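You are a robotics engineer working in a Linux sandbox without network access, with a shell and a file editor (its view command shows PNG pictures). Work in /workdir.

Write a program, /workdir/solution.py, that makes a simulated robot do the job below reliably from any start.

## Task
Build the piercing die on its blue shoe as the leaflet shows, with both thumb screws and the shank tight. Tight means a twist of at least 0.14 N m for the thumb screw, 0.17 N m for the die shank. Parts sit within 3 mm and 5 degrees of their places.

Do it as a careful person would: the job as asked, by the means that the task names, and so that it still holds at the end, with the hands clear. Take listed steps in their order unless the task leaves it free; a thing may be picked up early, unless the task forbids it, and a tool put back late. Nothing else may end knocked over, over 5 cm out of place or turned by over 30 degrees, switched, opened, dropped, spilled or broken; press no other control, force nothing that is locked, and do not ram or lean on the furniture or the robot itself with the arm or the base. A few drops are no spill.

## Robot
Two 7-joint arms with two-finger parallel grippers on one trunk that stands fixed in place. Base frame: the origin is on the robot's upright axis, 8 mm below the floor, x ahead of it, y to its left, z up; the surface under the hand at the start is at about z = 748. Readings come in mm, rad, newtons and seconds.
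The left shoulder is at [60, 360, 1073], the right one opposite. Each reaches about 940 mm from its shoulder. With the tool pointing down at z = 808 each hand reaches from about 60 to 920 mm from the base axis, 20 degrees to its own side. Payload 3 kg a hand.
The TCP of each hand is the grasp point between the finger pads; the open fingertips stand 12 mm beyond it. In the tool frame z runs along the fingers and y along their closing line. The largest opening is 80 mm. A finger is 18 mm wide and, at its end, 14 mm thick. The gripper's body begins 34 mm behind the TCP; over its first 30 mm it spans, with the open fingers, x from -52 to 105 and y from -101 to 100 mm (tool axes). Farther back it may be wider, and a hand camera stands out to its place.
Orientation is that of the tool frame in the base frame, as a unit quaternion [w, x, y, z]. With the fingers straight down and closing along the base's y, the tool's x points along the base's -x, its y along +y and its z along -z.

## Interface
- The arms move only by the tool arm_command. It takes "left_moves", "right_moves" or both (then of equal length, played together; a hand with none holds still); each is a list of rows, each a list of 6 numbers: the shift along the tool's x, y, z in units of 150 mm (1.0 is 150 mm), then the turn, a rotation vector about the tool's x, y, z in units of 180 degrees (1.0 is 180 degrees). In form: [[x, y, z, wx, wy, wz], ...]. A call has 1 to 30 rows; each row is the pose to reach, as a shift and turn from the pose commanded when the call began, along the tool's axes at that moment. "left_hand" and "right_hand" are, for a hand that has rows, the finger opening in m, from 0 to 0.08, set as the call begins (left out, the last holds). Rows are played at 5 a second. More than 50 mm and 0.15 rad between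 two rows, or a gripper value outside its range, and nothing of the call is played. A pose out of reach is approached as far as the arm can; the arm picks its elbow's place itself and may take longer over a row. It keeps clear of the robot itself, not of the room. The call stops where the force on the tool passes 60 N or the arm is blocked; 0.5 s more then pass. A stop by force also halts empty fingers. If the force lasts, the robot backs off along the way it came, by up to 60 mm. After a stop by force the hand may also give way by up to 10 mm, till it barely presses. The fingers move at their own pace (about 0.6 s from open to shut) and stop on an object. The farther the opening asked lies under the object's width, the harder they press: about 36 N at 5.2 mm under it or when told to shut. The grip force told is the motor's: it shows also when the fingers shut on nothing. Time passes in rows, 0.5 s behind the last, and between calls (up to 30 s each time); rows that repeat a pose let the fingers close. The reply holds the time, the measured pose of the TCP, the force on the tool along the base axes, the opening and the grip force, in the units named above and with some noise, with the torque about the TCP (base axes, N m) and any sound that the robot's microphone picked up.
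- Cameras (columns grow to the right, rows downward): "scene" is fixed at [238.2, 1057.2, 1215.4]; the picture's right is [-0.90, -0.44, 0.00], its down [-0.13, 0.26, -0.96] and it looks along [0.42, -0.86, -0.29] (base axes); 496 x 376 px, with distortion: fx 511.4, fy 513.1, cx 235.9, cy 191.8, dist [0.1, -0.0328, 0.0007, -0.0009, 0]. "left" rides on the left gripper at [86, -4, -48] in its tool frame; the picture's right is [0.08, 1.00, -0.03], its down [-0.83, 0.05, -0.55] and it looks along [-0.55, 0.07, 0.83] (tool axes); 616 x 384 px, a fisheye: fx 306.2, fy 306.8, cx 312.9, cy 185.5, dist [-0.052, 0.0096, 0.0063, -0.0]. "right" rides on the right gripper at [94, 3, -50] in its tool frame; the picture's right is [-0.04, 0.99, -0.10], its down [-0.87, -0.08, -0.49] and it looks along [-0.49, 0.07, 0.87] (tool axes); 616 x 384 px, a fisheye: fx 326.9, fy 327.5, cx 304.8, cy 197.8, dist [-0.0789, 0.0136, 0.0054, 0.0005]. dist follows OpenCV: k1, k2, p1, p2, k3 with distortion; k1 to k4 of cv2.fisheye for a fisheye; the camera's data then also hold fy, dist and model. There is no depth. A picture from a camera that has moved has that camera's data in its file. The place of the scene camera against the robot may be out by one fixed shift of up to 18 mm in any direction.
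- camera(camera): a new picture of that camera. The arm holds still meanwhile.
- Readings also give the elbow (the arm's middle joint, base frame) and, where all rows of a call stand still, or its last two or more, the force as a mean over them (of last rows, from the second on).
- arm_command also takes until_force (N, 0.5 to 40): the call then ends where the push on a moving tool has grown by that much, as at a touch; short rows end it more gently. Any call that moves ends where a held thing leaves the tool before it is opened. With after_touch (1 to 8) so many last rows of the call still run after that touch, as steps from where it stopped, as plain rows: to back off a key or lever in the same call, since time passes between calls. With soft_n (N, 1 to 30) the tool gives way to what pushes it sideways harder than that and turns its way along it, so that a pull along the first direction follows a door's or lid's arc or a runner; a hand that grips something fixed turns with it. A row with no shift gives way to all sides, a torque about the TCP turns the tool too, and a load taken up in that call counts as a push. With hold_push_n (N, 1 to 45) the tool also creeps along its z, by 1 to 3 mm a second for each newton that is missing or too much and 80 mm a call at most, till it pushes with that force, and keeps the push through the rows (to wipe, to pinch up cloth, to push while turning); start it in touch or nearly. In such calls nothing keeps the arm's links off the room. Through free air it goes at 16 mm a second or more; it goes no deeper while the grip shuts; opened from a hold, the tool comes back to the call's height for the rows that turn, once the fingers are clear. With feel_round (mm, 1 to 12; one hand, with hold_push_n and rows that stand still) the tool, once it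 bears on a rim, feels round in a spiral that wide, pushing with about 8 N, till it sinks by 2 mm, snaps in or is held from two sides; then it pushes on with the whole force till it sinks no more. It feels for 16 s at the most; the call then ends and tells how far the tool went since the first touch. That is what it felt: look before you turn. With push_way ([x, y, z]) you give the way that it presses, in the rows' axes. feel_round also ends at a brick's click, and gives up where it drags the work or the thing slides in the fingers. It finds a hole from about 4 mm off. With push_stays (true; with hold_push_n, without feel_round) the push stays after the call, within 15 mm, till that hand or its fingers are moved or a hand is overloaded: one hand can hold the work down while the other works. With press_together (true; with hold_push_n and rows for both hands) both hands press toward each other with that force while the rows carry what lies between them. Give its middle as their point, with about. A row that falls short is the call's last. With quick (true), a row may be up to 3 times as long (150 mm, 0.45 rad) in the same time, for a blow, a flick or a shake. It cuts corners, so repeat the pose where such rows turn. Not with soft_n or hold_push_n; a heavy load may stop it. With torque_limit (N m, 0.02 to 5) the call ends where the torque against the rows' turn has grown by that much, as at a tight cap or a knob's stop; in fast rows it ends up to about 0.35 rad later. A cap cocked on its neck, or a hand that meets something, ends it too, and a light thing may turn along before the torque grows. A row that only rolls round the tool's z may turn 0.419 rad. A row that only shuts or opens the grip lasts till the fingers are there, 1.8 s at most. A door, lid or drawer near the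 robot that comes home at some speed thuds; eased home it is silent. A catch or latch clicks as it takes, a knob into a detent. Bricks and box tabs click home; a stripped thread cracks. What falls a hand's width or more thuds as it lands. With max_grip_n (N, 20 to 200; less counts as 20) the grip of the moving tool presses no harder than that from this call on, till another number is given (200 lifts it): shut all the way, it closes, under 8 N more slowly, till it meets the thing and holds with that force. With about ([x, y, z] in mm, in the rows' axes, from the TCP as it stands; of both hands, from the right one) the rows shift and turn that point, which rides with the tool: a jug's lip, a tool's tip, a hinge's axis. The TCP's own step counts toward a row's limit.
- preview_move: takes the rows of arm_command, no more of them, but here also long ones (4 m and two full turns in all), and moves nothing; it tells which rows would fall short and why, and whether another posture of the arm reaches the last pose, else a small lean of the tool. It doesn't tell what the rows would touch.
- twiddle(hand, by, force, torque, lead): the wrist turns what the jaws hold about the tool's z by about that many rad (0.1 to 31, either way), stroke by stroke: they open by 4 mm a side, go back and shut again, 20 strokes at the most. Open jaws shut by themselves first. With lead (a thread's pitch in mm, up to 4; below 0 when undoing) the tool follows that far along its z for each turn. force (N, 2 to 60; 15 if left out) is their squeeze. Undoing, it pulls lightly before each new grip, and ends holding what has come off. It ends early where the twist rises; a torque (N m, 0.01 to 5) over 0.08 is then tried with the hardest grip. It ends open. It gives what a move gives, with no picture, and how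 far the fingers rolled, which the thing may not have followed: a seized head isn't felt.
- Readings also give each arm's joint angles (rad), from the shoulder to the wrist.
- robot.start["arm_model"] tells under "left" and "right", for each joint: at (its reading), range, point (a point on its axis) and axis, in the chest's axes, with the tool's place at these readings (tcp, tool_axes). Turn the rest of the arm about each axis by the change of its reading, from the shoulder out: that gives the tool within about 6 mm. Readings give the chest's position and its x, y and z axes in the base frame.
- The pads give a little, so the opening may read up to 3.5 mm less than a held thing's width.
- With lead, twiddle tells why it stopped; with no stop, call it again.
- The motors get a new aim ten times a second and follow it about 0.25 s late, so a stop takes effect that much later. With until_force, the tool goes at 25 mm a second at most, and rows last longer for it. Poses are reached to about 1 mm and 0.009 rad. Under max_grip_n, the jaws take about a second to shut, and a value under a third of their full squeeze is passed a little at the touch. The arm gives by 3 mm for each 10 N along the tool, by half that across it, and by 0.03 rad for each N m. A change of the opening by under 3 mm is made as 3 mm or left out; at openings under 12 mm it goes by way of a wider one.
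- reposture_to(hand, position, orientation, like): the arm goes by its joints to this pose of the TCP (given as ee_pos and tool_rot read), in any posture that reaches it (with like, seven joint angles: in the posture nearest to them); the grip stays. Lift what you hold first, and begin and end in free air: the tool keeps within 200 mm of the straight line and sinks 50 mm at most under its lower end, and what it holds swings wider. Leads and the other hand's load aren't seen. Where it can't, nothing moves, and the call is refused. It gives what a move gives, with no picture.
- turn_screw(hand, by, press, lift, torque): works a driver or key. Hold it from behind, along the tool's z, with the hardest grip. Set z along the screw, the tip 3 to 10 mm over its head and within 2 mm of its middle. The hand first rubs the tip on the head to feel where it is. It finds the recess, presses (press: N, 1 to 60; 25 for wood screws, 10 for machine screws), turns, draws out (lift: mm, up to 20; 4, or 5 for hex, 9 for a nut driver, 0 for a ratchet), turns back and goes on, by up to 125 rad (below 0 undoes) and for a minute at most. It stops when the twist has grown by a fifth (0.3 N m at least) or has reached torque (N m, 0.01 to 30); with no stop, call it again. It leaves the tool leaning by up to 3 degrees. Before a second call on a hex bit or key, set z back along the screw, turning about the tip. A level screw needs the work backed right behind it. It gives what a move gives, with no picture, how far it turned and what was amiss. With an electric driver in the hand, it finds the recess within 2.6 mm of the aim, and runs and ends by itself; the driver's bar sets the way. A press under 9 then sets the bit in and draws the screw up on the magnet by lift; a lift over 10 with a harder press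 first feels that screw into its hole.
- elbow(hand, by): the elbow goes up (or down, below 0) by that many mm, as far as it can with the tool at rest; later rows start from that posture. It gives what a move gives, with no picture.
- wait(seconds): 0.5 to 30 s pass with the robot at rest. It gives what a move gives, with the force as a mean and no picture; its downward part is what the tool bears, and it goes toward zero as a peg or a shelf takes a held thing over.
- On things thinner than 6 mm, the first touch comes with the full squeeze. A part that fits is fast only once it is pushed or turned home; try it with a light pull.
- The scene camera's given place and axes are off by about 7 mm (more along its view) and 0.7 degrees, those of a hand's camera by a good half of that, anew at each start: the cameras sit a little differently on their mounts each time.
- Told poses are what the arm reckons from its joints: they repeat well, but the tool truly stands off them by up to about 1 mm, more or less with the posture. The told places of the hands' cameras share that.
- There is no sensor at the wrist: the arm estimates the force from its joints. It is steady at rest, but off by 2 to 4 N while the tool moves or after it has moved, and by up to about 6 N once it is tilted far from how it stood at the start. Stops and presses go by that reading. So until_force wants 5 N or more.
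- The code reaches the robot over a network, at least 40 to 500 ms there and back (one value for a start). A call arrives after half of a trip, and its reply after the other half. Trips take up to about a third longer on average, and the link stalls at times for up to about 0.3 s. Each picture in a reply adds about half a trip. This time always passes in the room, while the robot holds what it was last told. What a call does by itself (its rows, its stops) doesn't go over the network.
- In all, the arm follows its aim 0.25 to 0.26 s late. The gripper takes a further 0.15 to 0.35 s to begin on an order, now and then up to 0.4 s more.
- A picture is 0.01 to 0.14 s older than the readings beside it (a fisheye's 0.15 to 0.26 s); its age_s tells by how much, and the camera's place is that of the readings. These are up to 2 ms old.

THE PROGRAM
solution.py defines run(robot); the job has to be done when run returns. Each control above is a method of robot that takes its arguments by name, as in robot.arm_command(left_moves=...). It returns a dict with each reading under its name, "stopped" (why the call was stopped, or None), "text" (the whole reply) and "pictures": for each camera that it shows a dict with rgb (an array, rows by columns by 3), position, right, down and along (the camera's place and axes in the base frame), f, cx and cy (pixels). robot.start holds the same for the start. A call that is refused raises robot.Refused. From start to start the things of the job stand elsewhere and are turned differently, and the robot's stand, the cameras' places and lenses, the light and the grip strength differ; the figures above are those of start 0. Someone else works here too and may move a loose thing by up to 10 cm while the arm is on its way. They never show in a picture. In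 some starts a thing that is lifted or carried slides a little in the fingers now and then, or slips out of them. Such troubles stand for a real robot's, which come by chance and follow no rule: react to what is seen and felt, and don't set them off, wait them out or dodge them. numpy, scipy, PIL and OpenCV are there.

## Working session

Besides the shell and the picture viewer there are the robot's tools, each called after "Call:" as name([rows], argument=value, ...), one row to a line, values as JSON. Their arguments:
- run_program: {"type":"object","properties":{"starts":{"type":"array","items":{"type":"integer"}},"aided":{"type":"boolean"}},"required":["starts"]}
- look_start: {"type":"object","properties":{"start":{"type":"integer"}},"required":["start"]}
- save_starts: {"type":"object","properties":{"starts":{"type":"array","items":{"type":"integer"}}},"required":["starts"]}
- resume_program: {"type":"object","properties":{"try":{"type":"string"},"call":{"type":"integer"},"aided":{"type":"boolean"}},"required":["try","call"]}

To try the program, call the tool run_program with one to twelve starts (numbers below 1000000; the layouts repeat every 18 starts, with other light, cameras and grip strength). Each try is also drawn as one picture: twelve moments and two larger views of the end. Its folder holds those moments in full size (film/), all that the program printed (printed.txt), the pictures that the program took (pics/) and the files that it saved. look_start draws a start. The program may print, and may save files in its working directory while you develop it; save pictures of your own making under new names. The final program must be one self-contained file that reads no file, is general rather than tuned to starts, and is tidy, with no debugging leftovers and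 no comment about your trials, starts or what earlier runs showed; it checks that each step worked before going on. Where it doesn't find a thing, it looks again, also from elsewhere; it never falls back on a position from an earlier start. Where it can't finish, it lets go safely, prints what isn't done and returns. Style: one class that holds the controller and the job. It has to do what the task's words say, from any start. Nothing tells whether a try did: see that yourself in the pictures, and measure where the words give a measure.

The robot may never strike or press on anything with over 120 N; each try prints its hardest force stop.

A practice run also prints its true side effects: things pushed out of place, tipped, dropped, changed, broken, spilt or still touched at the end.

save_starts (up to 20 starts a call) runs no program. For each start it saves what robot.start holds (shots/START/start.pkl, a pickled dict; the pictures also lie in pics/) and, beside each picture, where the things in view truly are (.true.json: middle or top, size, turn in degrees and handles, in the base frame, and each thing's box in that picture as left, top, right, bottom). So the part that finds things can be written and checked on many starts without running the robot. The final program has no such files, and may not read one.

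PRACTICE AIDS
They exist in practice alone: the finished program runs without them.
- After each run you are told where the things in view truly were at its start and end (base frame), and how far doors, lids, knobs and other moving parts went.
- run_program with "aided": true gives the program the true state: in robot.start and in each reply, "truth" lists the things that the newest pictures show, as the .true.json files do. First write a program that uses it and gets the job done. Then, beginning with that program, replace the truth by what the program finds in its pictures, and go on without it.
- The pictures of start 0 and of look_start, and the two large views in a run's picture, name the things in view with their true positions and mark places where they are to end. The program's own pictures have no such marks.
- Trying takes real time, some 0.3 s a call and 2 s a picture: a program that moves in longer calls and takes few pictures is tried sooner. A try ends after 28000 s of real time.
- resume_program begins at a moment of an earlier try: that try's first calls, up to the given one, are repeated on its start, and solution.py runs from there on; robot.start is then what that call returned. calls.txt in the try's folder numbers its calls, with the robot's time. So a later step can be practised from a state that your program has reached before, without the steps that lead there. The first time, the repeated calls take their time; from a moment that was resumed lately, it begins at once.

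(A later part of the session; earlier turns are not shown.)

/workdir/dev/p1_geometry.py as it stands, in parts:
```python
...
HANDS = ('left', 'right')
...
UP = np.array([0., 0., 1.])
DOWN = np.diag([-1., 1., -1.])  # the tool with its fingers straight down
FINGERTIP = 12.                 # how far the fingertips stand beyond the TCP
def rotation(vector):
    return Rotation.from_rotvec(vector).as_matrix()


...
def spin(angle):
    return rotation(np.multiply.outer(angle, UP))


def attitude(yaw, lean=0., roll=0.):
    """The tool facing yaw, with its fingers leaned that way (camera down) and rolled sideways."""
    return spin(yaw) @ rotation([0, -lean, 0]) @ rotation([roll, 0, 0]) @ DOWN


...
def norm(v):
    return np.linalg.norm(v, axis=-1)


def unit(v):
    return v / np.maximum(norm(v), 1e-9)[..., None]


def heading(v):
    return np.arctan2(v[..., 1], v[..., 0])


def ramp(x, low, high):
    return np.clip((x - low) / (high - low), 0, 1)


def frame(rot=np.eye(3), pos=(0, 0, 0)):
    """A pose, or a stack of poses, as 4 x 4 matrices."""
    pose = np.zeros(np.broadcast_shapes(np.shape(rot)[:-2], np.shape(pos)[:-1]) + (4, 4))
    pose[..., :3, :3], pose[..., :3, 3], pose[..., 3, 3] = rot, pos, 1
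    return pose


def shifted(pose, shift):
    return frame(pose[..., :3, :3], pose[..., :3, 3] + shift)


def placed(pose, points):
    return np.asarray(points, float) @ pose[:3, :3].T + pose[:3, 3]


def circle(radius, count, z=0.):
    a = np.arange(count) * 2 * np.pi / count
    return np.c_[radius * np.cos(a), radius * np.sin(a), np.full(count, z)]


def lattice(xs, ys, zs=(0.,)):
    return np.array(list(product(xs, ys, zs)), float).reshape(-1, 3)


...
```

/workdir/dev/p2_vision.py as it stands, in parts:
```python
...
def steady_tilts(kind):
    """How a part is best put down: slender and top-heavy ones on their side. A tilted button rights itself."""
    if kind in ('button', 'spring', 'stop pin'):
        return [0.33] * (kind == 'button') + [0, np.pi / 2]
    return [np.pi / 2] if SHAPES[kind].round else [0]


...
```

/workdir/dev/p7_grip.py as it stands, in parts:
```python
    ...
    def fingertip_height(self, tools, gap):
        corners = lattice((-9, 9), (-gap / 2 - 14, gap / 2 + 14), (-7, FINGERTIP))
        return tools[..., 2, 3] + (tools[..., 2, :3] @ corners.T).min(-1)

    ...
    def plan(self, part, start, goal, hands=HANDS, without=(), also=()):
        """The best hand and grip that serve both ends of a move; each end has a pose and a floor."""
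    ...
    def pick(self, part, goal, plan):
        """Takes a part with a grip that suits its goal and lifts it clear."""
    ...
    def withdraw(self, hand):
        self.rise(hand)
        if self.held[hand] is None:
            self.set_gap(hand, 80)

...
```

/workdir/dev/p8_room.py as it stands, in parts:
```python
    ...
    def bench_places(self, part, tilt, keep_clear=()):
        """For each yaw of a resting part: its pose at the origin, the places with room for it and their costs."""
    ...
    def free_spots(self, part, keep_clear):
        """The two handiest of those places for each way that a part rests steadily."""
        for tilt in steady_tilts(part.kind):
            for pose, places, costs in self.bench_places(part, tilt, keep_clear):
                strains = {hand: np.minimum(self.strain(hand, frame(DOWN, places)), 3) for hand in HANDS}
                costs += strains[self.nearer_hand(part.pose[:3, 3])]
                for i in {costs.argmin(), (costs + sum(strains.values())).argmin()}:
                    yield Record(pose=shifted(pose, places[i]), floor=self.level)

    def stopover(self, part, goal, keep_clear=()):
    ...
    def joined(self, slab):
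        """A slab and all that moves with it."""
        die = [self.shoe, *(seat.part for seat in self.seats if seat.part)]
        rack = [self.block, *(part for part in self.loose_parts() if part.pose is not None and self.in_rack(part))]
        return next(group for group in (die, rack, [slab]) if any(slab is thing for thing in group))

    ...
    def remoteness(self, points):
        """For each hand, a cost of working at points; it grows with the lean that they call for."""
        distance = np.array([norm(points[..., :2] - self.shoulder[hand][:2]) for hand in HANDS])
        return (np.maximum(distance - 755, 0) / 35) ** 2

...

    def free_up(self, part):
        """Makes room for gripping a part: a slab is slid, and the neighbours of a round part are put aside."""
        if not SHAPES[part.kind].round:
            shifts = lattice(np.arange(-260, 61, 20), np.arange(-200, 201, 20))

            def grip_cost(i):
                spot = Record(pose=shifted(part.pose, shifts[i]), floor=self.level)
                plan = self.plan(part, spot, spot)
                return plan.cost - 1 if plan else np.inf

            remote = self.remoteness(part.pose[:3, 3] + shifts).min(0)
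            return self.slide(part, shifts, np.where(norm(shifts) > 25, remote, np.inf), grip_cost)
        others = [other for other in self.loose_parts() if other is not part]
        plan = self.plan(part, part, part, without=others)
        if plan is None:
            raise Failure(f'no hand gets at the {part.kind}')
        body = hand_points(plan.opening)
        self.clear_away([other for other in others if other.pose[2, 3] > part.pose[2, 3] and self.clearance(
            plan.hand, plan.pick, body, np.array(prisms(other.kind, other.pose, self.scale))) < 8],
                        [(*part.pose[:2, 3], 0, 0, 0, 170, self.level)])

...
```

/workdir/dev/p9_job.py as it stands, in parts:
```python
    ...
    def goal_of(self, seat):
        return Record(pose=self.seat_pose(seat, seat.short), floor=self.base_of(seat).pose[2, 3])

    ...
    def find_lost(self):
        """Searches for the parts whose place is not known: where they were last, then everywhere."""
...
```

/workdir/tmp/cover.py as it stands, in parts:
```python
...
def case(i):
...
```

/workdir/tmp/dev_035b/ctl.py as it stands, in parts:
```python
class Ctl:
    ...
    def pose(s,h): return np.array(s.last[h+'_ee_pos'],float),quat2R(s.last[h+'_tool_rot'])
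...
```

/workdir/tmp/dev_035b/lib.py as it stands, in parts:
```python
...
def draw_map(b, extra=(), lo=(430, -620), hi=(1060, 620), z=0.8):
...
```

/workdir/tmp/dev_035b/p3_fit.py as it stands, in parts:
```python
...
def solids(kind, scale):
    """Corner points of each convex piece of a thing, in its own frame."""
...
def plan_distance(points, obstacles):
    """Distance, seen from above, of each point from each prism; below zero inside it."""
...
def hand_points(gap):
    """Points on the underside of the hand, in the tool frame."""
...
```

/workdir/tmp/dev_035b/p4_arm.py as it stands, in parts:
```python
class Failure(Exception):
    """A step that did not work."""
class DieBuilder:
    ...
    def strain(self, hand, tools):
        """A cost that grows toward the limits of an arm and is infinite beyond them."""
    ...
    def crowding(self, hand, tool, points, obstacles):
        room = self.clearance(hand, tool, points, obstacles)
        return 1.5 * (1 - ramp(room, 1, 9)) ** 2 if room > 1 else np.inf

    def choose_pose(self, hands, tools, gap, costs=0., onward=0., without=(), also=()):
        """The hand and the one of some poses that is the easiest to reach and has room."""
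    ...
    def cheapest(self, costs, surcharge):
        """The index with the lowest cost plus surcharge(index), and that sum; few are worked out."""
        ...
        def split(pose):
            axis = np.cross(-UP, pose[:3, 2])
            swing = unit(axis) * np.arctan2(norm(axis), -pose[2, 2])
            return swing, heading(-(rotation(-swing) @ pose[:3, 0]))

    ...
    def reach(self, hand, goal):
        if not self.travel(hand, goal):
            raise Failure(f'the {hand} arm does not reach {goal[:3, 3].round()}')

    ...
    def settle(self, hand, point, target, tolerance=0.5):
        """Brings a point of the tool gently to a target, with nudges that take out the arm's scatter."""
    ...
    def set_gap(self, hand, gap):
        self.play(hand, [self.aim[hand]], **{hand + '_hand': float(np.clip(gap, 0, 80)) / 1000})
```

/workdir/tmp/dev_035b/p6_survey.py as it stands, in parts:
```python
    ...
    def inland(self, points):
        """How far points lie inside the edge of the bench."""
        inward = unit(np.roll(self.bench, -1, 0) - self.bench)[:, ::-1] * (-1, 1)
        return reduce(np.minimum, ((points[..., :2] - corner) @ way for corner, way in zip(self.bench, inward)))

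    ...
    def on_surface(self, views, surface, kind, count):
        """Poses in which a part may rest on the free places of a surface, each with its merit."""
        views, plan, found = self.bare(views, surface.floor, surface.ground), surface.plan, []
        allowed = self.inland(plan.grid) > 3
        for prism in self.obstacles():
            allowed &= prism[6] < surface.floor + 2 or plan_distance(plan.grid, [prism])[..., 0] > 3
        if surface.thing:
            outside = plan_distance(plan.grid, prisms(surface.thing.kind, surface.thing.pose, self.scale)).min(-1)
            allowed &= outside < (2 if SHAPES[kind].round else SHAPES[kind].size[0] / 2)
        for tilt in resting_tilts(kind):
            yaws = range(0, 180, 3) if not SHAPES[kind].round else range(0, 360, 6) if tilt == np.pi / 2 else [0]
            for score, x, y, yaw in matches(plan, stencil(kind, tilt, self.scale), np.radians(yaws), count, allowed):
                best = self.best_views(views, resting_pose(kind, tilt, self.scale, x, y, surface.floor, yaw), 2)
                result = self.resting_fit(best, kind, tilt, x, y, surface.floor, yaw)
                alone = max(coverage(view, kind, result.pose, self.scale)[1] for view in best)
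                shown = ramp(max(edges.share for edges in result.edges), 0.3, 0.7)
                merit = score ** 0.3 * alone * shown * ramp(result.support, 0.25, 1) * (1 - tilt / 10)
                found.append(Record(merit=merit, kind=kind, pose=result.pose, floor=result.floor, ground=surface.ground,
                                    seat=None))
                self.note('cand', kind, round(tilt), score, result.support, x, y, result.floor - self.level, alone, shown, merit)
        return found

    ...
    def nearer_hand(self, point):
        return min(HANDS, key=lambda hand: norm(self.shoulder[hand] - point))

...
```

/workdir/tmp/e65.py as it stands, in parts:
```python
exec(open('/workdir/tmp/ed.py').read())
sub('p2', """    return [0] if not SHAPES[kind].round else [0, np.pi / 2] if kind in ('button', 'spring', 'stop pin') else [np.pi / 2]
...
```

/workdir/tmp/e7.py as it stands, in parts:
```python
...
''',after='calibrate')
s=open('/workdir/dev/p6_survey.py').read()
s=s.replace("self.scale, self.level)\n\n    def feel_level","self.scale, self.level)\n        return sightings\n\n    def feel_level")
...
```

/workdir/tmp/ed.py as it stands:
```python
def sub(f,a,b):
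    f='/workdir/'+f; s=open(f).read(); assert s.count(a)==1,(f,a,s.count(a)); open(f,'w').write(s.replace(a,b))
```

```bash
cd /workdir && cat > tmp/t43.py <<'E'
import sys; A=sys.argv[1:]; sys.argv=['',A[0],0,A[1]]
exec(open('/workdir/tmp/cover.py').read())
f=lambda p:p and (p.hand,float(round(p.cost,1)),p.pick[:3,2],p.place[:3,2],float(round(p.width,1)))
ims=[]
for i in map(int,A[2:]):
    b,part,seat,info=case(i); print(info,b.scale,b.shoe.pose[:3,3], b.goal_of(seat).pose[:3,3])
    goal=b.goal_of(seat)
    spots=list(b.free_spots(part,()))
    for s in spots: print(s.pose[:2,3].round(),s.pose[:3,2],f(b.plan(part,part,s)),'|',f(b.plan(part,s,goal)))
    ims.append(draw_map(b,[circle(20,12)+s.pose[:3,3] for s in spots]))
cv2.imwrite('tmp/map.png',np.vstack(ims))
E
python tmp/t43.py 1 bench,against,top 24 34
```

```text
('dowel', 'bench', '029_start305', array([592., 204., 749.]), 0, 188) 0.9589508576759653 [633.21 -71.81 768.05] [613.05 -47.26 795.86]
[760.   5.] [1. 0. 0.] None | None
[754.  19.] [0.71 0.71 0.  ] ('left', 9.2, array([ 0.22,  0.13, -0.97]), array([-0.1 , -0.24, -0.97]), 7.7) | None
[740.  25.] [0. 1. 0.] ('left', 9.1, array([ 0.22,  0.13, -0.97]), array([ 0.1 , -0.24, -0.97]), 7.7) | None
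[725.  25.] [0. 1. 0.] ('left', 9.1, array([ 0.22,  0.13, -0.97]), array([ 0.1 , -0.24, -0.97]), 7.7) | None
[726.  19.] [-0.71  0.71  0.  ] ('right', 9.3, array([ 0.22,  0.13, -0.97]), array([ 0.24, -0.1 , -0.97]), 7.7) | None
[720.   5.] [-1.  0.  0.] ('right', 9.2, array([ 0.22,  0.13, -0.97]), array([ 0.24,  0.1 , -0.97]), 7.7) | None
[726.  -9.] [-0.71 -0.71  0.  ] ('right', 9.1, array([ 0.22,  0.13, -0.97]), array([ 0.1 ,  0.24, -0.97]), 7.7) | None
[740. -14.] [-0. -1.  0.] ('right', 9.1, array([ 0.22,  0.13, -0.97]), array([-0.1 ,  0.24, -0.97]), 7.7) | None
[725.   1.] [-0. -1.  0.] ('right', 9.1, array([ 0.22,  0.13, -0.97]), array([-0.1 ,  0.24, -0.97]), 7.7) | None
[754.  -9.] [ 0.71 -0.71  0.  ] None | None
('stop pin', 'against', '029_start305', array([561.,   1., 752.]), 0, 96) 0.9589508576759653 [631.63 -70.57 768.16] [668.31 -63.27 793.09]
[740.  21.] [0. 0. 1.] None | ('left', 1.0, array([ 0.,  0., -1.]), array([ 0.,  0., -1.]), 13.4)
[725.  21.] [0. 0. 1.] None | ('right', 1.0, array([ 0.,  0., -1.]), array([ 0.,  0., -1.]), 13.4)
[758.   7.] [1. 0. 0.] ('left', 2.3, array([ 0.,  0., -1.]), array([ 0., -0., -1.]), 36.4) | None
[758.  21.] [1. 0. 0.] ('left', 2.3, array([ 0.,  0., -1.]), array([ 0., -0., -1.]), 36.4) | None
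[753.  34.] [0.71 0.71 0.  ] ('left', 2.3, array([ 0.,  0., -1.]), array([ 0.,  0., -1.]), 36.4) | None
[753.  19.] [0.71 0.71 0.  ] ('left', 2.3, array([ 0.,  0., -1.]), array([ 0.,  0., -1.]), 36.4) | None
[740.  40.] [0. 1. 0.] ('right', 2.3, array([ 0.,  0., -1.]), array([ 0.17,  0.  , -0.98]), 36.4) | None
[725.  40.] [0. 1. 0.] ('right', 2.3, array([ 0.,  0., -1.]), array([ 0.,  0., -1.]), 36.4) | None
[727.  34.] [-0.71  0.71  0.  ] ('right', 2.3, array([ 0.,  0., -1.]), array([-0.,  0., -1.]), 36.4) | None
[727.  19.] [-0.71  0.71  0.  ] ('right', 2.3, array([ 0.,  0., -1.]), array([-0.,  0., -1.]), 36.4) | None
[722.  21.] [-1.  0.  0.] ('right', 2.3, array([ 0.,  0., -1.]), array([-0.  ,  0.17, -0.98]), 36.4) | None
[722.   7.] [-1.  0.  0.] ('right', 2.3, array([ 0.,  0., -1.]), array([-0.,  0., -1.]), 36.4) | None
[727.  -6.] [-0.71 -0.71  0.  ] ('right', 2.3, array([ 0.,  0., -1.]), array([ 0.12, -0.12, -0.98]), 36.4) | None
[727.   9.] [-0.71 -0.71  0.  ] ('right', 2.3, array([ 0.,  0., -1.]), array([ 0.12, -0.12, -0.98]), 36.4) | None
[740.   3.] [-0. -1.  0.] ('right', 2.3, array([ 0.,  0., -1.]), array([ 0.5 , -0.  , -0.87]), 36.4) | None
[725.   3.] [-0. -1.  0.] ('right', 2.3, array([ 0.,  0., -1.]), array([ 0.34, -0.  , -0.94]), 36.4) | None
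[753.  -6.] [ 0.71 -0.71  0.  ] ('left', 2.3, array([ 0.,  0., -1.]), array([ 0.35,  0.35, -0.87]), 36.4) | None
[753.   9.] [ 0.71 -0.71  0.  ] ('left', 2.3, array([ 0.,  0., -1.]), array([ 0.45,  0.45, -0.77]), 36.4) | None
```

View /workdir/tmp/map.png

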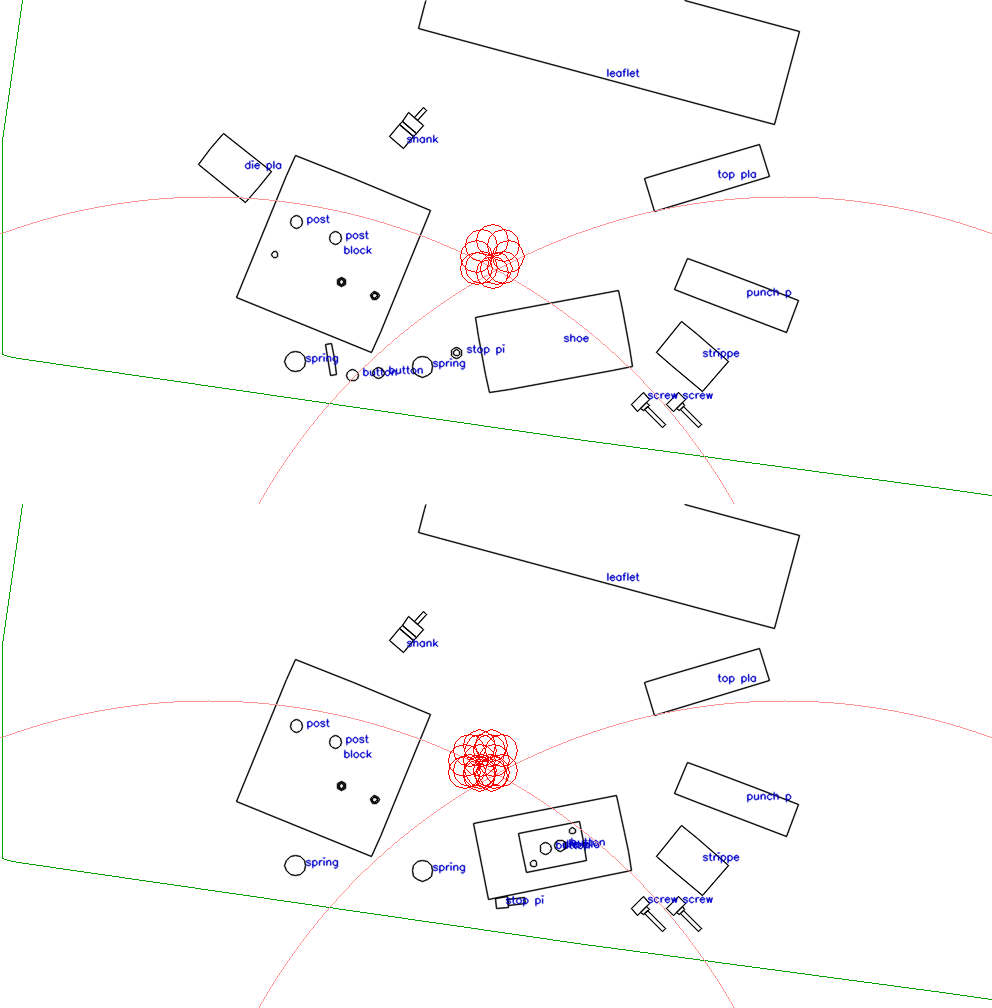

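```bash
cd /workdir && python - <<'E'
exec(open('/workdir/tmp/ed.py').read())
sub('dev/p8_room.py','''        """The two handiest of those places for each way that a part rests steadily."""
        for tilt in steady_tilts(part.kind):
            for pose, places, costs in self.bench_places(part, tilt, keep_clear):
                strains = {hand: np.minimum(self.strain(hand, frame(DOWN, places)), 3) for hand in HANDS}
                costs += strains[self.nearer_hand(part.pose[:3, 3])]
                for i in {costs.argmin(), (costs + sum(strains.values())).argmin()}:
                    yield Record(pose=shifted(pose, places[i]), floor=self.level)
''','''        """For each way that a part rests steadily: the best place, and those where each hand best takes it up."""
        def best_for(hand):
            return self.cheapest(costs + self.strain(hand, tools),
                                 lambda i: self.crowding(hand, tools[i], hand_points(30), obstacles))[0]

        near, obstacles = self.nearer_hand(part.pose[:3, 3]), self.obstacles([part])
        for tilt in steady_tilts(part.kind):
            for pose, places, costs in self.bench_places(part, tilt, keep_clear):
                costs += np.minimum(self.strain(near, frame(DOWN, places)), 3)
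                slanted = pose[:3, :3] @ rotation([0, -tilt / 2, 0]) @ DOWN
                tools = frame(slanted if tilt == np.pi / 2 else DOWN, places + pose[:3, 3] + FINGERTIP * UP)
                for i in {costs.argmin(), *map(best_for, HANDS)} - {None}:
                    yield Record(pose=shifted(pose, places[i]), floor=self.level)
''')
E
(timeout 570 python tmp/cover.py 3 96 bench,top > tmp/cov1.txt 2>&1 &) ; timeout 200 python tmp/cover.py 1 96 bench,against,top 24 34 > tmp/cov2.txt 2>&1;  timeout 380 python tmp/cover.py 4 96 top,bench >> tmp/cov2.txt 2>&1; cat tmp/cov1.txt tmp/cov2.txt
```

```text
0 free_up dowel bench 029_start299 [658. 137. 748.] 0 152 32s
1 stop 4.7 button bench 035_start313 [ 594. -192.  739.] 0 286 30s
2 stop 7.7 stop pin bench 035_start316 [ 548. -126.  751.] 0 223 26s
3 direct 2.6 screw bench 029_start293 [662. 371. 750.] 0 211 0s
4 stop 5.3 post bench 035_start313 [660. 240. 740.] 0 322 14s
5 stop 3.2 spring bench 029_start305 [660.  96. 758.] 0 14 38s
6 NONE punch bench 035_start310 [931. -74. 751.] 0 277 5s
7 NONE shank bench 029_start293 [797.  62. 752.] 0 167 14s
8 direct 4.0 dowel top 029_start297 [781. 350. 770.] 23 122 0s
9 stop 4.3 button top 035_start313 [834. 280. 763.] 23 273 28s
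10 stop 7.3 stop pin top 029_start293 [710.  61. 770.] 24 173 25s
11 stop 7.1 screw top 029_start293 [764. 267. 776.] 24 54 8s
12 direct 3.7 post top 029_start305 [770. 256. 776.] 23 128 0s
13 stop 3.6 spring top 029_start297 [706. -77. 779.] 24 236 27s
14 direct 4.2 punch top 035_start313 [758. 183. 761.] 23 111 0s
15 stop 3.6 shank top 035_start316 [856.  74. 779.] 23 276 6s
16 NONE dowel bench 029_start299 [867.  29. 748.] 0 80 11s
17 stop 5.2 button bench 035_start313 [640. 244. 739.] 0 131 26s
18 stop 11.2 stop pin bench 029_start305 [570. -95. 752.] 0 47 33s
19 stop 11.1 screw bench 029_start297 [643. 223. 753.] 0 64 24s
20 stop 5.6 post bench 029_start305 [793.  69. 753.] 0 134 13s
21 direct 2.3 spring bench 029_start305 [582.  98. 758.] 0 65 1s
22 stop 18.5 punch bench 029_start297 [653. 104. 748.] 0 323 22s
23 stop 3.9 shank bench 035_start310 [637. -28. 758.] 0 273 13s
24 stop 6.5 dowel top 035_start311 [743.  55. 768.] 24 321 24s
24 stop 14.1 dowel bench 029_start305 [592. 204. 749.] 0 188 33s
34 stop 7.2 stop pin against 029_start305 [561.   1. 752.] 0 96 28s
0 stop 6.5 dowel top 029_start297 [714. 312. 770.] 23 80 32s
1 stop 4.7 button top 029_start293 [716.  32. 787.] 40 117 26s
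2 stop 6.2 stop pin top 035_start310 [732. 335. 776.] 23 39 44s
3 stop 5.2 screw top 035_start311 [710. -18. 804.] 50 15 5s
4 direct 2.1 post top 029_start299 [742. -50. 774.] 22 342 0s
5 stop 3.7 spring top 029_start293 [913. 185. 776.] 24 95 18s
6 direct 4.3 punch top 035_start316 [748. 113. 773.] 23 108 0s
7 stop 3.5 shank top 029_start299 [895. 384. 778.] 22 73 7s
8 stop 9.0 dowel bench 029_start305 [661.  79. 749.] 0 191 14s
9 stop 11.4 button bench 029_start299 [803.  34. 751.] 0 16 49s
10 stop 5.3 stop pin bench 035_start314 [777. -28. 748.] 0 269 24s
11 stop 3.6 screw bench 035_start316 [735. -47. 755.] 0 178 12s
12 stop 7.1 post bench 029_start293 [805.  34. 747.] 0 143 14s
13 direct 2.3 spring bench 029_start305 [607.  86. 758.] 0 139 1s
14 direct 4.0 punch bench 035_start310 [638. 171. 751.] 0 161 0s
15 stop 4.9 shank bench 029_start293 [855. 371. 752.] 0 28 8s
16 direct 3.6 dowel top 029_start305 [649. -48. 772.] 23 130 0s
17 stop 6.0 button top 029_start293 [649. -79. 771.] 24 176 23s
18 free_up stop pin top 029_start299 [856. 365. 773.] 22 219 14s
19 direct 2.0 screw top 029_start299 [680.  36. 803.] 48 168 0s
20 stop 6.6 post top 035_start314 [834. 216. 773.] 24 280 15s
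21 direct 3.1 spring top 029_start297 [782. 242. 779.] 23 336 0s
22 direct 3.6 punch top 035_start313 [658. 275. 761.] 23 198 0s
23 direct 1.9 shank top 035_start316 [742.  77. 779.] 23 239 0s
24 stop 10.3 dowel bench 035_start310 [908. 113. 750.] 0 9 13s
25 stop 5.7 button bench 029_start305 [724.  -4. 752.] 0 5 35s
26 direct 3.5 stop pin bench 035_start316 [ 516. -102.  751.] 0 146 1s
27 direct 1.7 screw bench 029_start299 [602.  74. 757.] 0 183 0s
28 direct 3.0 post bench 035_start313 [683.  87. 740.] 0 312 0s
29 NONE spring bench 029_start297 [842.  25. 756.] 0 155 19s
```

```bash
cd /workdir && cat > tmp/t45.py <<'E'
import sys; sys.argv=['',1,0,'x']
exec(open('/workdir/tmp/cover.py').read())
f=lambda p:p and (p.hand,float(round(p.cost,1)),p.pick[:3,2],float(round(p.width,1)))
ims=[]
for seed,m,i in [(3,'bench,top',6),(3,'bench,top',7),(3,'bench,top',16),(4,'top,bench',29),(1,'bench,against,top',30),(1,'bench,against,top',13),(1,'bench,against,top',32),(1,'bench,against,top',14),(2,'against,top',14),(2,'against,top',55)]:
    modes=m.split(',')
    b,part,seat,info=case(i)
    print(info,'no die',f(b.plan(part,part,part,without=b.joined(b.shoe))),'nothing',f(b.plan(part,part,part,without=b.things)))
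    ims.append(draw_map(b,[circle(45,12)+part.pose[:3,3]],lo=(500,-400),hi=(1000,420),z=0.6))
cv2.imwrite('tmp/map.png',np.vstack([np.hstack(ims[i:i+2]) for i in range(0,len(ims),2)]))
E
python tmp/t45.py
```

```text
('punch', 'bench', '035_start310', array([931., -74., 751.]), 0, 277) no die None nothing None
('shank', 'bench', '029_start293', array([797.,  62., 752.]), 0, 167) no die ('left', 2.7, array([ 0.59, -0.13, -0.79]), 24.6) nothing ('left', 2.1, array([ 0.69, -0.16, -0.71]), 24.6)
('dowel', 'bench', '029_start299', array([867.,  29., 748.]), 0, 80) no die None nothing None
('spring', 'bench', '029_start297', array([842.,  25., 756.]), 0, 155) no die ('left', 2.6, array([ 0.64, -0.3 , -0.71]), 26.3) nothing ('left', 2.6, array([ 0.64, -0.3 , -0.71]), 26.3)
('punch', 'bench', '035_start313', array([763., -58., 738.]), 0, 57) no die ('right', 1.9, array([ 0.,  0., -1.]), 43.8) nothing ('right', 1.9, array([ 0.,  0., -1.]), 43.8)
('spring', 'against', '035_start311', array([795.,  38., 754.]), 0, 66) no die ('left', 1.5, array([ 0.31, -0.14, -0.94]), 62.9) nothing ('left', 1.5, array([ 0.31, -0.14, -0.94]), 62.9)
('dowel', 'against', '035_start314', array([588., -54., 745.]), 0, 151) no die ('right', 1.8, array([-0.,  0., -1.]), 40.9) nothing ('right', 1.8, array([-0.,  0., -1.]), 40.9)
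('punch', 'against', '029_start305', array([ 642., -170.,  751.]), 0, 23) no die ('right', 3.8, array([-0.62, -0.26, -0.74]), 10.5) nothing ('right', 3.8, array([-0.62, -0.26, -0.74]), 10.5)
('punch', 'top', '029_start293', array([710., -71., 769.]), 24, 239) no die ('right', 3.8, array([ 0.3 ,  0.49, -0.82]), 10.8) nothing ('right', 3.8, array([ 0.3 ,  0.49, -0.82]), 10.8)
('shank', 'against', '029_start299', array([774.,   5., 756.]), 0, -115) no die ('right', 1.7, array([ 0.58, -0.27, -0.77]), 54.8) nothing ('right', 1.7, array([ 0.58, -0.27, -0.77]), 54.8)
```

View /workdir/tmp/map.png

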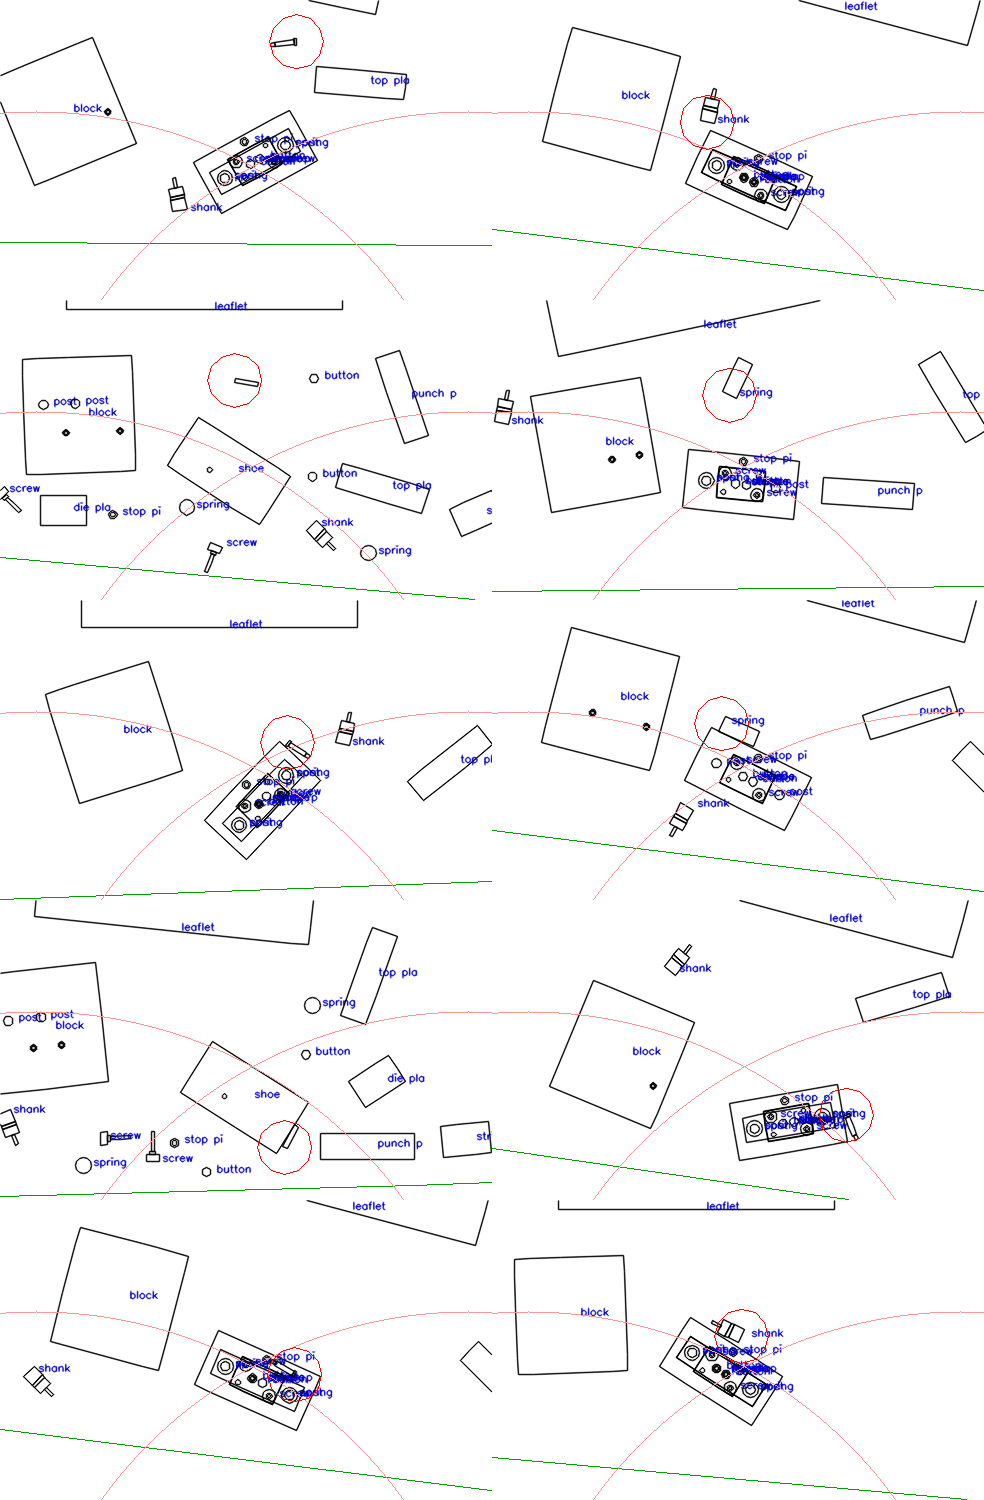

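```bash
cd /workdir && cat > tmp/t46.py <<'E'
import glob,re
for f in sorted(glob.glob('runs/0[23]*/log.txt')):
    L=open(f).read().split('\n'); inj=None
    for i,l in enumerate(L):
        if 'INJECT' in l or 'slipped out' in l: inj=l
        if 'CHECKPOINT' in l: inj=None
        m=re.match(r'\[(\d+) .*\] found ([a-z ]+) (\d\.\d+) (.*)',l)
        if m and inj and float(m[3])<0.5:
            c=[x for x in L[max(0,i-150):i] if f'cand {m[2]} ' in x and x.endswith(m[3])]
            nxt=next((x for x in L[i+1:] if 'FAILURE' in x or '] grip ' in x),'')
            print(f[5:-8],m[1],c[-1].split('cand')[1] if c else l,'=>',nxt.split('] ',1)[-1][:40])
E
python tmp/t46.py | tail -60
```

```text
020_start193 653  screw 2 0.759 0.549 625.864 -557.849 0.990 0.306 => grip 19.100 20.504 [-5.55  0.    3.39] [
020_start193 659  screw 2 0.787 0.521 627.364 -559.706 0.995 0.282 => grip 19.100 20.504 [-5.55  0.    3.39] [
022_start199 201  dowel 0 0.380 0.640 681.374 -271.259 0.675 1.000 0.262 => FAILURE the dowel is no longer where it 
022_start199 317  dowel 2 0.638 0.778 679.807 -248.655 0.500 1.000 0.259 => grip 6.200 7.416 [ 0.34 -0.   -4.15] [ 0
022_start199 858  post 2 0.883 0.598 708.000 -239.747 0.989 1.000 0.372 => grip 14.600 14.832 [-0.81  0.   -7.02] [
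022_start200 202  dowel 2 0.618 0.736 636.168 50.936 0.560 1.000 0.265 => FAILURE the dowel is no longer where it 
022_start200 224  dowel 2 0.730 0.740 661.138 63.843 0.927 1.000 0.464 => FAILURE the dowel is no longer where it 
022_start200 445  button 0 0.563 0.527 666.929 74.784 0.924 1.000 0.288 => FAILURE the button is no longer where it
022_start200 457  button 0 0.725 0.579 668.015 74.168 0.896 1.000 0.357 => FAILURE the button is no longer where it
022_start200 1063  post 2 0.590 0.803 692.000 -634.000 0.647 1.000 0.343 => grip 14.400 15.037 [ 0.14  0.   -6.91] [
022_start200 1130  post 2 0.531 0.728 1086.586 -561.902 0.579 1.000 0.257 => FAILURE the post is no longer where it w
022_start200 1269  post 2 0.780 0.658 988.000 -526.000 0.986 1.000 0.420 => FAILURE no hand gets at the post
022_start202 128  shank 2 0.993 0.672 698.397 83.785 0.996 1.000 0.471 => grip 54.200 54.704 [-0.18 27.35  2.75] [
022_start202 148  screw 2 0.983 0.696 709.154 21.552 0.995 1.000 0.496 => grip 47.400 47.986 [ 0.37 23.99  3.29] [
022_start202 291  dowel 2 0.724 0.758 700.488 1.628 0.570 1.000 0.296 => grip 6.800 7.678 [ 1.06  0.   -5.6 ] [-2
022_start202 337  dowel 2 0.996 0.507 770.415 262.001 0.995 1.000 0.287 => FAILURE no grip serves the dowel as it l
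022_start202 710  post 2 0.405 0.836 1018.000 -620.000 0.928 1.000 0.467 => grip 14.900 15.356 [-0.15 -0.   -7.58] [
022_start202 743  post 2 0.749 0.723 720.264 43.512 0.983 1.000 0.479 => grip 14.600 15.356 [-9.28  0.    1.76] [
022_start202 756  post 2 0.762 0.579 717.980 44.344 0.996 1.000 0.340 => grip 14.600 15.356 [-9.28  0.    1.76] [
022_start203 539  dowel 2 0.366 0.898 970.000 614.000 0.852 1.000 0.459 => FAILURE no hand gets at the dowel
022_start203 607  button 0 0.587 0.759 741.200 131.600 0.977 0.734 0.415 => grip 13.500 14.743 [0.11 0.   4.47] [-1.
022_start203 673  button 2 0.865 0.698 733.713 272.761 0.985 1.000 0.475 => grip 13.200 14.743 [1.34 0.   4.01] [0.9
022_start203 756  stop pin 2 0.613 0.812 635.911 -60.902 0.855 1.000 0.467 => grip 36.000 37.350 [-5.1  18.67  8.17] [
022_start203 762  stop pin 2 0.569 0.735 634.396 -60.994 0.783 1.000 0.361 => grip 36.000 37.350 [-5.1  18.67  8.17] [
022_start203 1174  spring 2 0.413 0.875 606.000 44.000 0.750 1.000 0.404 => grip 24.600 26.538 [ 0.3   0.   -4.51] [
022_start204 1081  post 2 0.925 0.586 743.700 240.200 0.995 1.000 0.367 => grip 15.100 15.720 [ 0.11  0.   -7.18] [
022_start206 242  dowel 2 0.806 0.629 740.915 169.130 0.991 1.000 0.396 => grip 6.500 7.991 [-1.89  0.   12.3 ] [-0
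022_start206 268  dowel 2 0.995 0.632 606.521 41.696 0.994 1.000 0.426 => FAILURE no grip serves the dowel as it l
022_start206 277  dowel 2 0.996 0.510 605.543 42.334 0.995 1.000 0.290 => grip 39.600 40.954 [ 0.15 20.48  9.35] [
022_start206 305  dowel 2 0.995 0.573 600.521 -93.421 0.994 1.000 0.361 => FAILURE no grip serves the dowel as it l
022_start207 483  stripper 0 0.352 0.961 667.859 -195.142 0.401 1.000 0.278 => grip 50.500 50.667 [20.65  0.    1.17] [
022_start207 495  stripper 0 0.474 0.944 669.630 -192.857 0.408 1.000 0.302 => grip 50.500 50.667 [20.65  0.    1.17] [
022_start207 512  stripper 0 0.567 0.956 670.859 -193.642 0.423 1.000 0.336 => grip 50.500 50.667 [20.15 -0.   -0.42] [
022_start207 524  stripper 0 0.492 0.971 671.493 -193.126 0.411 1.000 0.319 => grip 50.500 50.667 [20.15 -0.   -0.42] [
022_start207 666  post 2 0.397 0.855 1052.000 -620.000 0.923 1.000 0.476 => grip 15.400 15.590 [-0.01  0.   -7.47] [
022_start207 726  post 2 0.331 0.870 892.000 -620.000 0.892 1.000 0.446 => FAILURE no hand gets at the post
022_start209 675  button 2 0.978 0.559 708.598 30.753 0.859 1.000 0.296 => FAILURE no grip brings the button to its
022_start209 885  stop pin 0 0.380 0.743 743.389 18.100 0.657 1.000 0.323 => FAILURE the stop pin is no longer where 
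022_start209 898  stop pin 0 0.701 0.600 743.417 16.142 0.792 1.000 0.332 => FAILURE the stop pin is no longer where 
024_start217 148  dowel 0 0.732 0.514 731.145 -269.732 22.291 0.989 1.000 0.317 => FAILURE the dowel is no longer where it 
024_start217 168  dowel hole 0.798 [ 731.55 -269.52  778.4 ] 1.000 0.354 0.370 => FAILURE the die plate is no longer where
029_start292 147  shank 2 0.761 0.547 683.900 154.300 0.000 0.983 1.000 0.303 => grip 47.200 48.038 [ 0.1  24.02  3.18] [
035_start1032 267  dowel 0 0.663 0.659 686.233 115.986 24.359 0.988 1.000 0.477 => FAILURE the dowel is no longer where it 
035_start1032 287  dowel hole 0.719 [686.05 114.73 800.3 ] 1.000 0.624 0.443 => grip 6.800 7.853 [-2.57 -0.   -4.23] [-1
035_start1032 611  screw 2 0.393 0.829 712.347 34.139 23.444 0.940 1.000 0.463 => grip 20.000 21.597 [-2.28 -0.    3.78] [
035_start1032 827  post 2 0.765 0.730 643.222 276.647 0.000 0.974 1.000 0.485 => grip 14.600 15.707 [11.64  0.    4.58] [
035_start1032 1044  punch 2 0.979 0.645 627.587 418.776 23.953 0.988 1.000 0.435 => FAILURE no grip brings the punch to its 
035_start311 568  screw 2 0.699 0.705 652.600 129.000 0.000 0.983 1.000 0.452 => grip 21.600 21.624 [-3.78 -2.08  4.64] [
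035_start311 574  screw 2 0.589 0.750 651.126 130.895 0.000 0.927 1.000 0.444 => grip 21.600 21.624 [-3.78 -2.08  4.64] [
035_start311 1529  spring 0 0.628 0.794 627.800 -109.200 0.000 0.988 0.691 0.431 => grip 24.700 26.538 [ 0.08  0.   -4.55] [
035_start313 667  screw 2 0.503 0.768 890.050 254.915 0.000 0.800 1.000 0.379 => grip 46.400 47.595 [-4.96 23.8   7.79] [
035_start313 687  screw 2 0.508 0.825 887.300 264.700 0.000 0.805 1.000 0.424 => grip 46.400 47.595 [-5.4 23.8  7.6] [-0.
035_start313 693  screw 2 0.428 0.836 887.093 265.066 0.000 0.794 1.000 0.406 => grip 46.400 47.595 [-5.4 23.8  7.6] [-0.
035_start313 912  spring 0 0.994 0.620 572.920 -285.657 0.000 0.995 1.000 0.490 => grip 24.000 25.701 [-0.09  0.   -4.94] [
035_start316 578  screw 2 0.912 0.689 670.334 -496.920 0.000 0.994 1.000 0.477 => grip 19.500 20.953 [-4.18  0.    0.89] [
035_start316 682  screw 2 0.648 0.731 650.400 13.600 0.000 0.870 1.000 0.413 => grip 24.600 25.715 [ 0.09  0.   -7.54] [
035_start316 738  screw 2 0.882 0.704 650.515 15.484 0.000 0.992 1.000 0.487 => grip 19.500 20.953 [-4.58  0.    0.78] [
035_start317 137  shank 2 0.888 0.709 686.100 -55.300 0.000 0.994 1.000 0.495 => grip 54.200 54.731 [-0.47 27.37  3.48] [
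035_start317 143  shank 2 0.864 0.713 684.742 -55.385 0.000 0.995 1.000 0.495 => grip 54.200 54.731 [-0.47 27.37  3.48] [
035_start317 492  die plate 0 0.092 0.833 912.894 230.404 22.095 0.832 1.000 0.316 => FAILURE the die plate is not found
```

```bash
cd /workdir && python - <<'E'
exec(open('/workdir/tmp/ed.py').read())
sub('dev/p6_survey.py',"merit = score ** 0.3 * alone","merit = min(score ** 0.3, 3 * score) * alone")
sub('dev/p8_room.py','''    def free_up(self, part):
        """Makes room for gripping a part: a slab is slid, and the neighbours of a round part are put aside."""
''','''    def nudge_pose(self, part, body, step):
        """The hand and pose from which the closed fingertips sweep low through a part, and through nothing else."""
        way, middle = unit(step), body.mean(0)
        attitudes = lattice(np.radians(np.arange(0, 360, 15)) + heading(way), np.radians(np.arange(-55, 31, 5)))
        rots = frame(np.array([attitude(*angles) for angles in attitudes])) @ frame(pos=-FINGERTIP * UP)
        rots = shifted(rots, np.outer(part.floor + 2 - middle[2] - self.fingertip_height(rots, 0), UP))
        offsets = lattice(((body - middle) @ way).min() - np.array([13, 20, 30]), (0, -6, 6, -11, 11))
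        tools = shifted(rots[:, None], placed(frame(spin(heading(way)), middle), offsets)).reshape(-1, 4, 4)
        costs = np.abs(attitudes[:, 1:2]) + np.abs(np.sin(2 * (attitudes[:, :1] - heading(way)))) + norm(offsets) / 30
        passed = [(*(row[:2] - share * step[:2]), *row[2:]) for row in self.obstacles([part]) for share in (0.4, 0.7, 1)]
        return self.choose_pose(HANDS, tools, 0, costs.ravel(), step, also=passed)

    def nudge(self, part):
        """Pushes a round part that no grip gets at toward a nearer or freer place, and finds it there."""
        body, obstacles = placed(part.pose, np.vstack(solids(part.kind, self.scale))), self.obstacles([part])
        shifts = np.vstack([circle(35, 24), circle(70, 24)]) @ spin(heading(part.pose[:3, 2])).T
        swept = np.array([body + share * shifts[:, None] for share in np.linspace(0, 1, 6)])
        room = np.minimum(plan_distance(swept, obstacles[obstacles[:, 6] > part.floor + 2]).min(3), self.inland(swept))
        costs = self.remoteness(body.mean(0) + shifts).min(0) ** 0.5 - 4 * ramp(room[-1], 0, 70).mean(1)
        free = room.min((0, 2)) > min(room[0].min(), 20) - 6
        for shift in shifts[free][np.argsort(costs[free])]:
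            with suppress(Failure):
                hand, tool = self.nudge_pose(part, body, shift)
                break
        else:
            raise Failure(f'no hand gets at the {part.kind}')
        self.note('NUDGE', part.kind, hand, body.mean(0), part.pose[:3, 2], shift, tool[:3, 3], tool[:3, 2], tool[:3, 0])
        self.reach(hand, shifted(tool, 45 * UP))
        self.set_gap(hand, 0)
        self.settle(hand, np.zeros(3), tool[:3, 3])
        self.shift(hand, shift, step=3, until_force=10)
        part.last, part.pose = body.mean(0) + shift, None
        self.withdraw(hand)
        self.find_lost()

    def free_up(self, part):
        """Makes room for gripping a part: it is slid or nudged, or its neighbours are put aside."""
''')
sub('dev/p8_room.py','''        if plan is None:
            raise Failure(f'no hand gets at the {part.kind}')
        body = hand_points(plan.opening)
''','''        if plan is None:
            return self.nudge(part)
        body = hand_points(plan.opening)
''')
E
cat > tmp/t45.py <<'E'
import sys; A=sys.argv[1]; sys.argv=['',1,0,'x']
exec(open('/workdir/tmp/cover.py').read())
f=lambda p:p and (p.hand,float(round(p.cost,1)),p.pick[:3,2],float(round(p.width,1)))
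ims=[]
class Done(Exception): pass
for seed,m,i in [(3,'bench,top',6),(3,'bench,top',7),(3,'bench,top',16),(4,'top,bench',29),(1,'bench,against,top',30),(1,'bench,against,top',13),(1,'bench,against,top',32),(1,'bench,against,top',14),(2,'against,top',14),(2,'against,top',55),(1,'bench,against,top',36),(2,'against,top',36)][int(A)::2]:
    modes=m.split(',')
    b,part,seat,info=case(i); print(info); trail=[]
    for k in range(3):
        t0=time.time()
        def note(*a):
            print('  ',*a,'%.0fs'%(time.time()-t0)); part.pose=shifted(part.pose,a[5]); trail.append(np.array([a[6],a[6]+a[5]])); raise Done
        b.note=note
        try: b.nudge(part)
        except Done: pass
        except Failure as e: print('  ',e,'%.0fs'%(time.time()-t0)); break
        p=b.plan(part,part,part); print('  ->',f(p),flush=True)
        if p: break
    ims.append(draw_map(b,trail,lo=(500,-400),hi=(1000,420),z=0.5))
cv2.imwrite(f'tmp/map{A}.png',np.vstack(ims))
E
(timeout 570 python tmp/t45.py 0 > tmp/o0.txt 2>&1 &); timeout 570 python tmp/t45.py 1 > tmp/o1.txt 2>&1; cat tmp/o0.txt tmp/o1.txt
```

```text
('punch', 'bench', '035_start310', array([931., -74., 751.]), 0, 277)
   no hand gets at the punch 2s
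('dowel', 'bench', '029_start299', array([867.,  29., 748.]), 0, 80)
   NUDGE dowel left [863.26   9.86 747.75] [0.18 0.98 0.  ] [-45.3  -53.37   0.  ] [877.69  46.4  760.9 ] [ 0.52 -0.25 -0.82] [ 0.74 -0.35  0.57] 1s
  -> ('right', 7.9, array([ 0.07,  0.38, -0.92]), 7.7)
('punch', 'bench', '035_start313', array([763., -58., 738.]), 0, 57)
   NUDGE punch right [751.24 -75.56 737.52] [0.55 0.84 0.  ] [26.11 23.31  0.  ] [ 729.14 -115.53  748.64] [-0.23  0.26 -0.94] [ 0.63 -0.7  -0.34] 249s
  -> None
   no hand gets at the punch 192s
('dowel', 'against', '035_start314', array([588., -54., 745.]), 0, 151)
   NUDGE dowel left [606.36 -63.87 745.41] [-0.88  0.48  0.  ] [ 50.65 -48.32   0.  ] [570.18 -52.85 758.31] [ 0.35  0.36 -0.87] [0.6  0.63 0.5 ] 24s
  -> ('right', 1.8, array([-0.,  0., -1.]), 40.9)
('shank', 'bench', '029_start293', array([797.,  62., 752.]), 0, 167)
   NUDGE shank left [824.88  55.88 751.7 ] [-0.98  0.22  0.  ] [ 25.7  -23.76   0.  ] [798.33  93.41 754.8 ] [ 0.17  0.01 -0.98] [0.98 0.04 0.17] 38s
  -> ('left', 7.6, array([ 0.25, -0.06, -0.97]), 24.6)
('spring', 'bench', '029_start297', array([842.,  25., 756.]), 0, 155)
   NUDGE spring left [870.48  11.79 755.69] [-0.91  0.42  0.  ] [  3.1  -34.86   0.  ] [851.56  75.54 759.39] [ 0.24 -0.66 -0.71] [ 0.24 -0.66  0.71] 8s
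  -> None
   NUDGE spring right [873.57 -23.07 755.69] [-0.91  0.42  0.  ] [-12.01  32.87   0.  ] [874.59 -76.83 759.15] [ 0.32  0.69 -0.64] [0.27 0.58 0.77] 6s
  -> None
   NUDGE spring right [861.56   9.8  755.69] [-0.91  0.42  0.  ] [-3.1  34.86  0.  ] [862.73 -55.28 759.15] [ 0.32  0.69 -0.64] [0.27 0.58 0.77] 11s
  -> ('left', 4.4, array([ 0.23, -0.11, -0.97]), 26.3)
('spring', 'against', '035_start311', array([795.,  38., 754.]), 0, 66)
   NUDGE spring left [781.79   8.82 753.6 ] [0.41 0.91 0.  ] [-14.23 -31.98   0.  ] [807.23  53.82 755.07] [ 0.08 -0.04 -1.  ] [ 0.91 -0.4   0.09] 161s
  -> ('right', 2.9, array([ 0.,  0., -1.]), 62.9)
('punch', 'against', '029_start305', array([ 642., -170.,  751.]), 0, 23)
   NUDGE punch right [ 623.36 -177.79  749.66] [0.92 0.39 0.04] [-64.42 -27.38   0.  ] [ 662.54 -183.08  761.74] [-0.3   0.71 -0.64] [-0.25  0.59  0.77] 118s
  -> ('right', 5.1, array([-0.2 , -0.08, -0.98]), 10.5)
```

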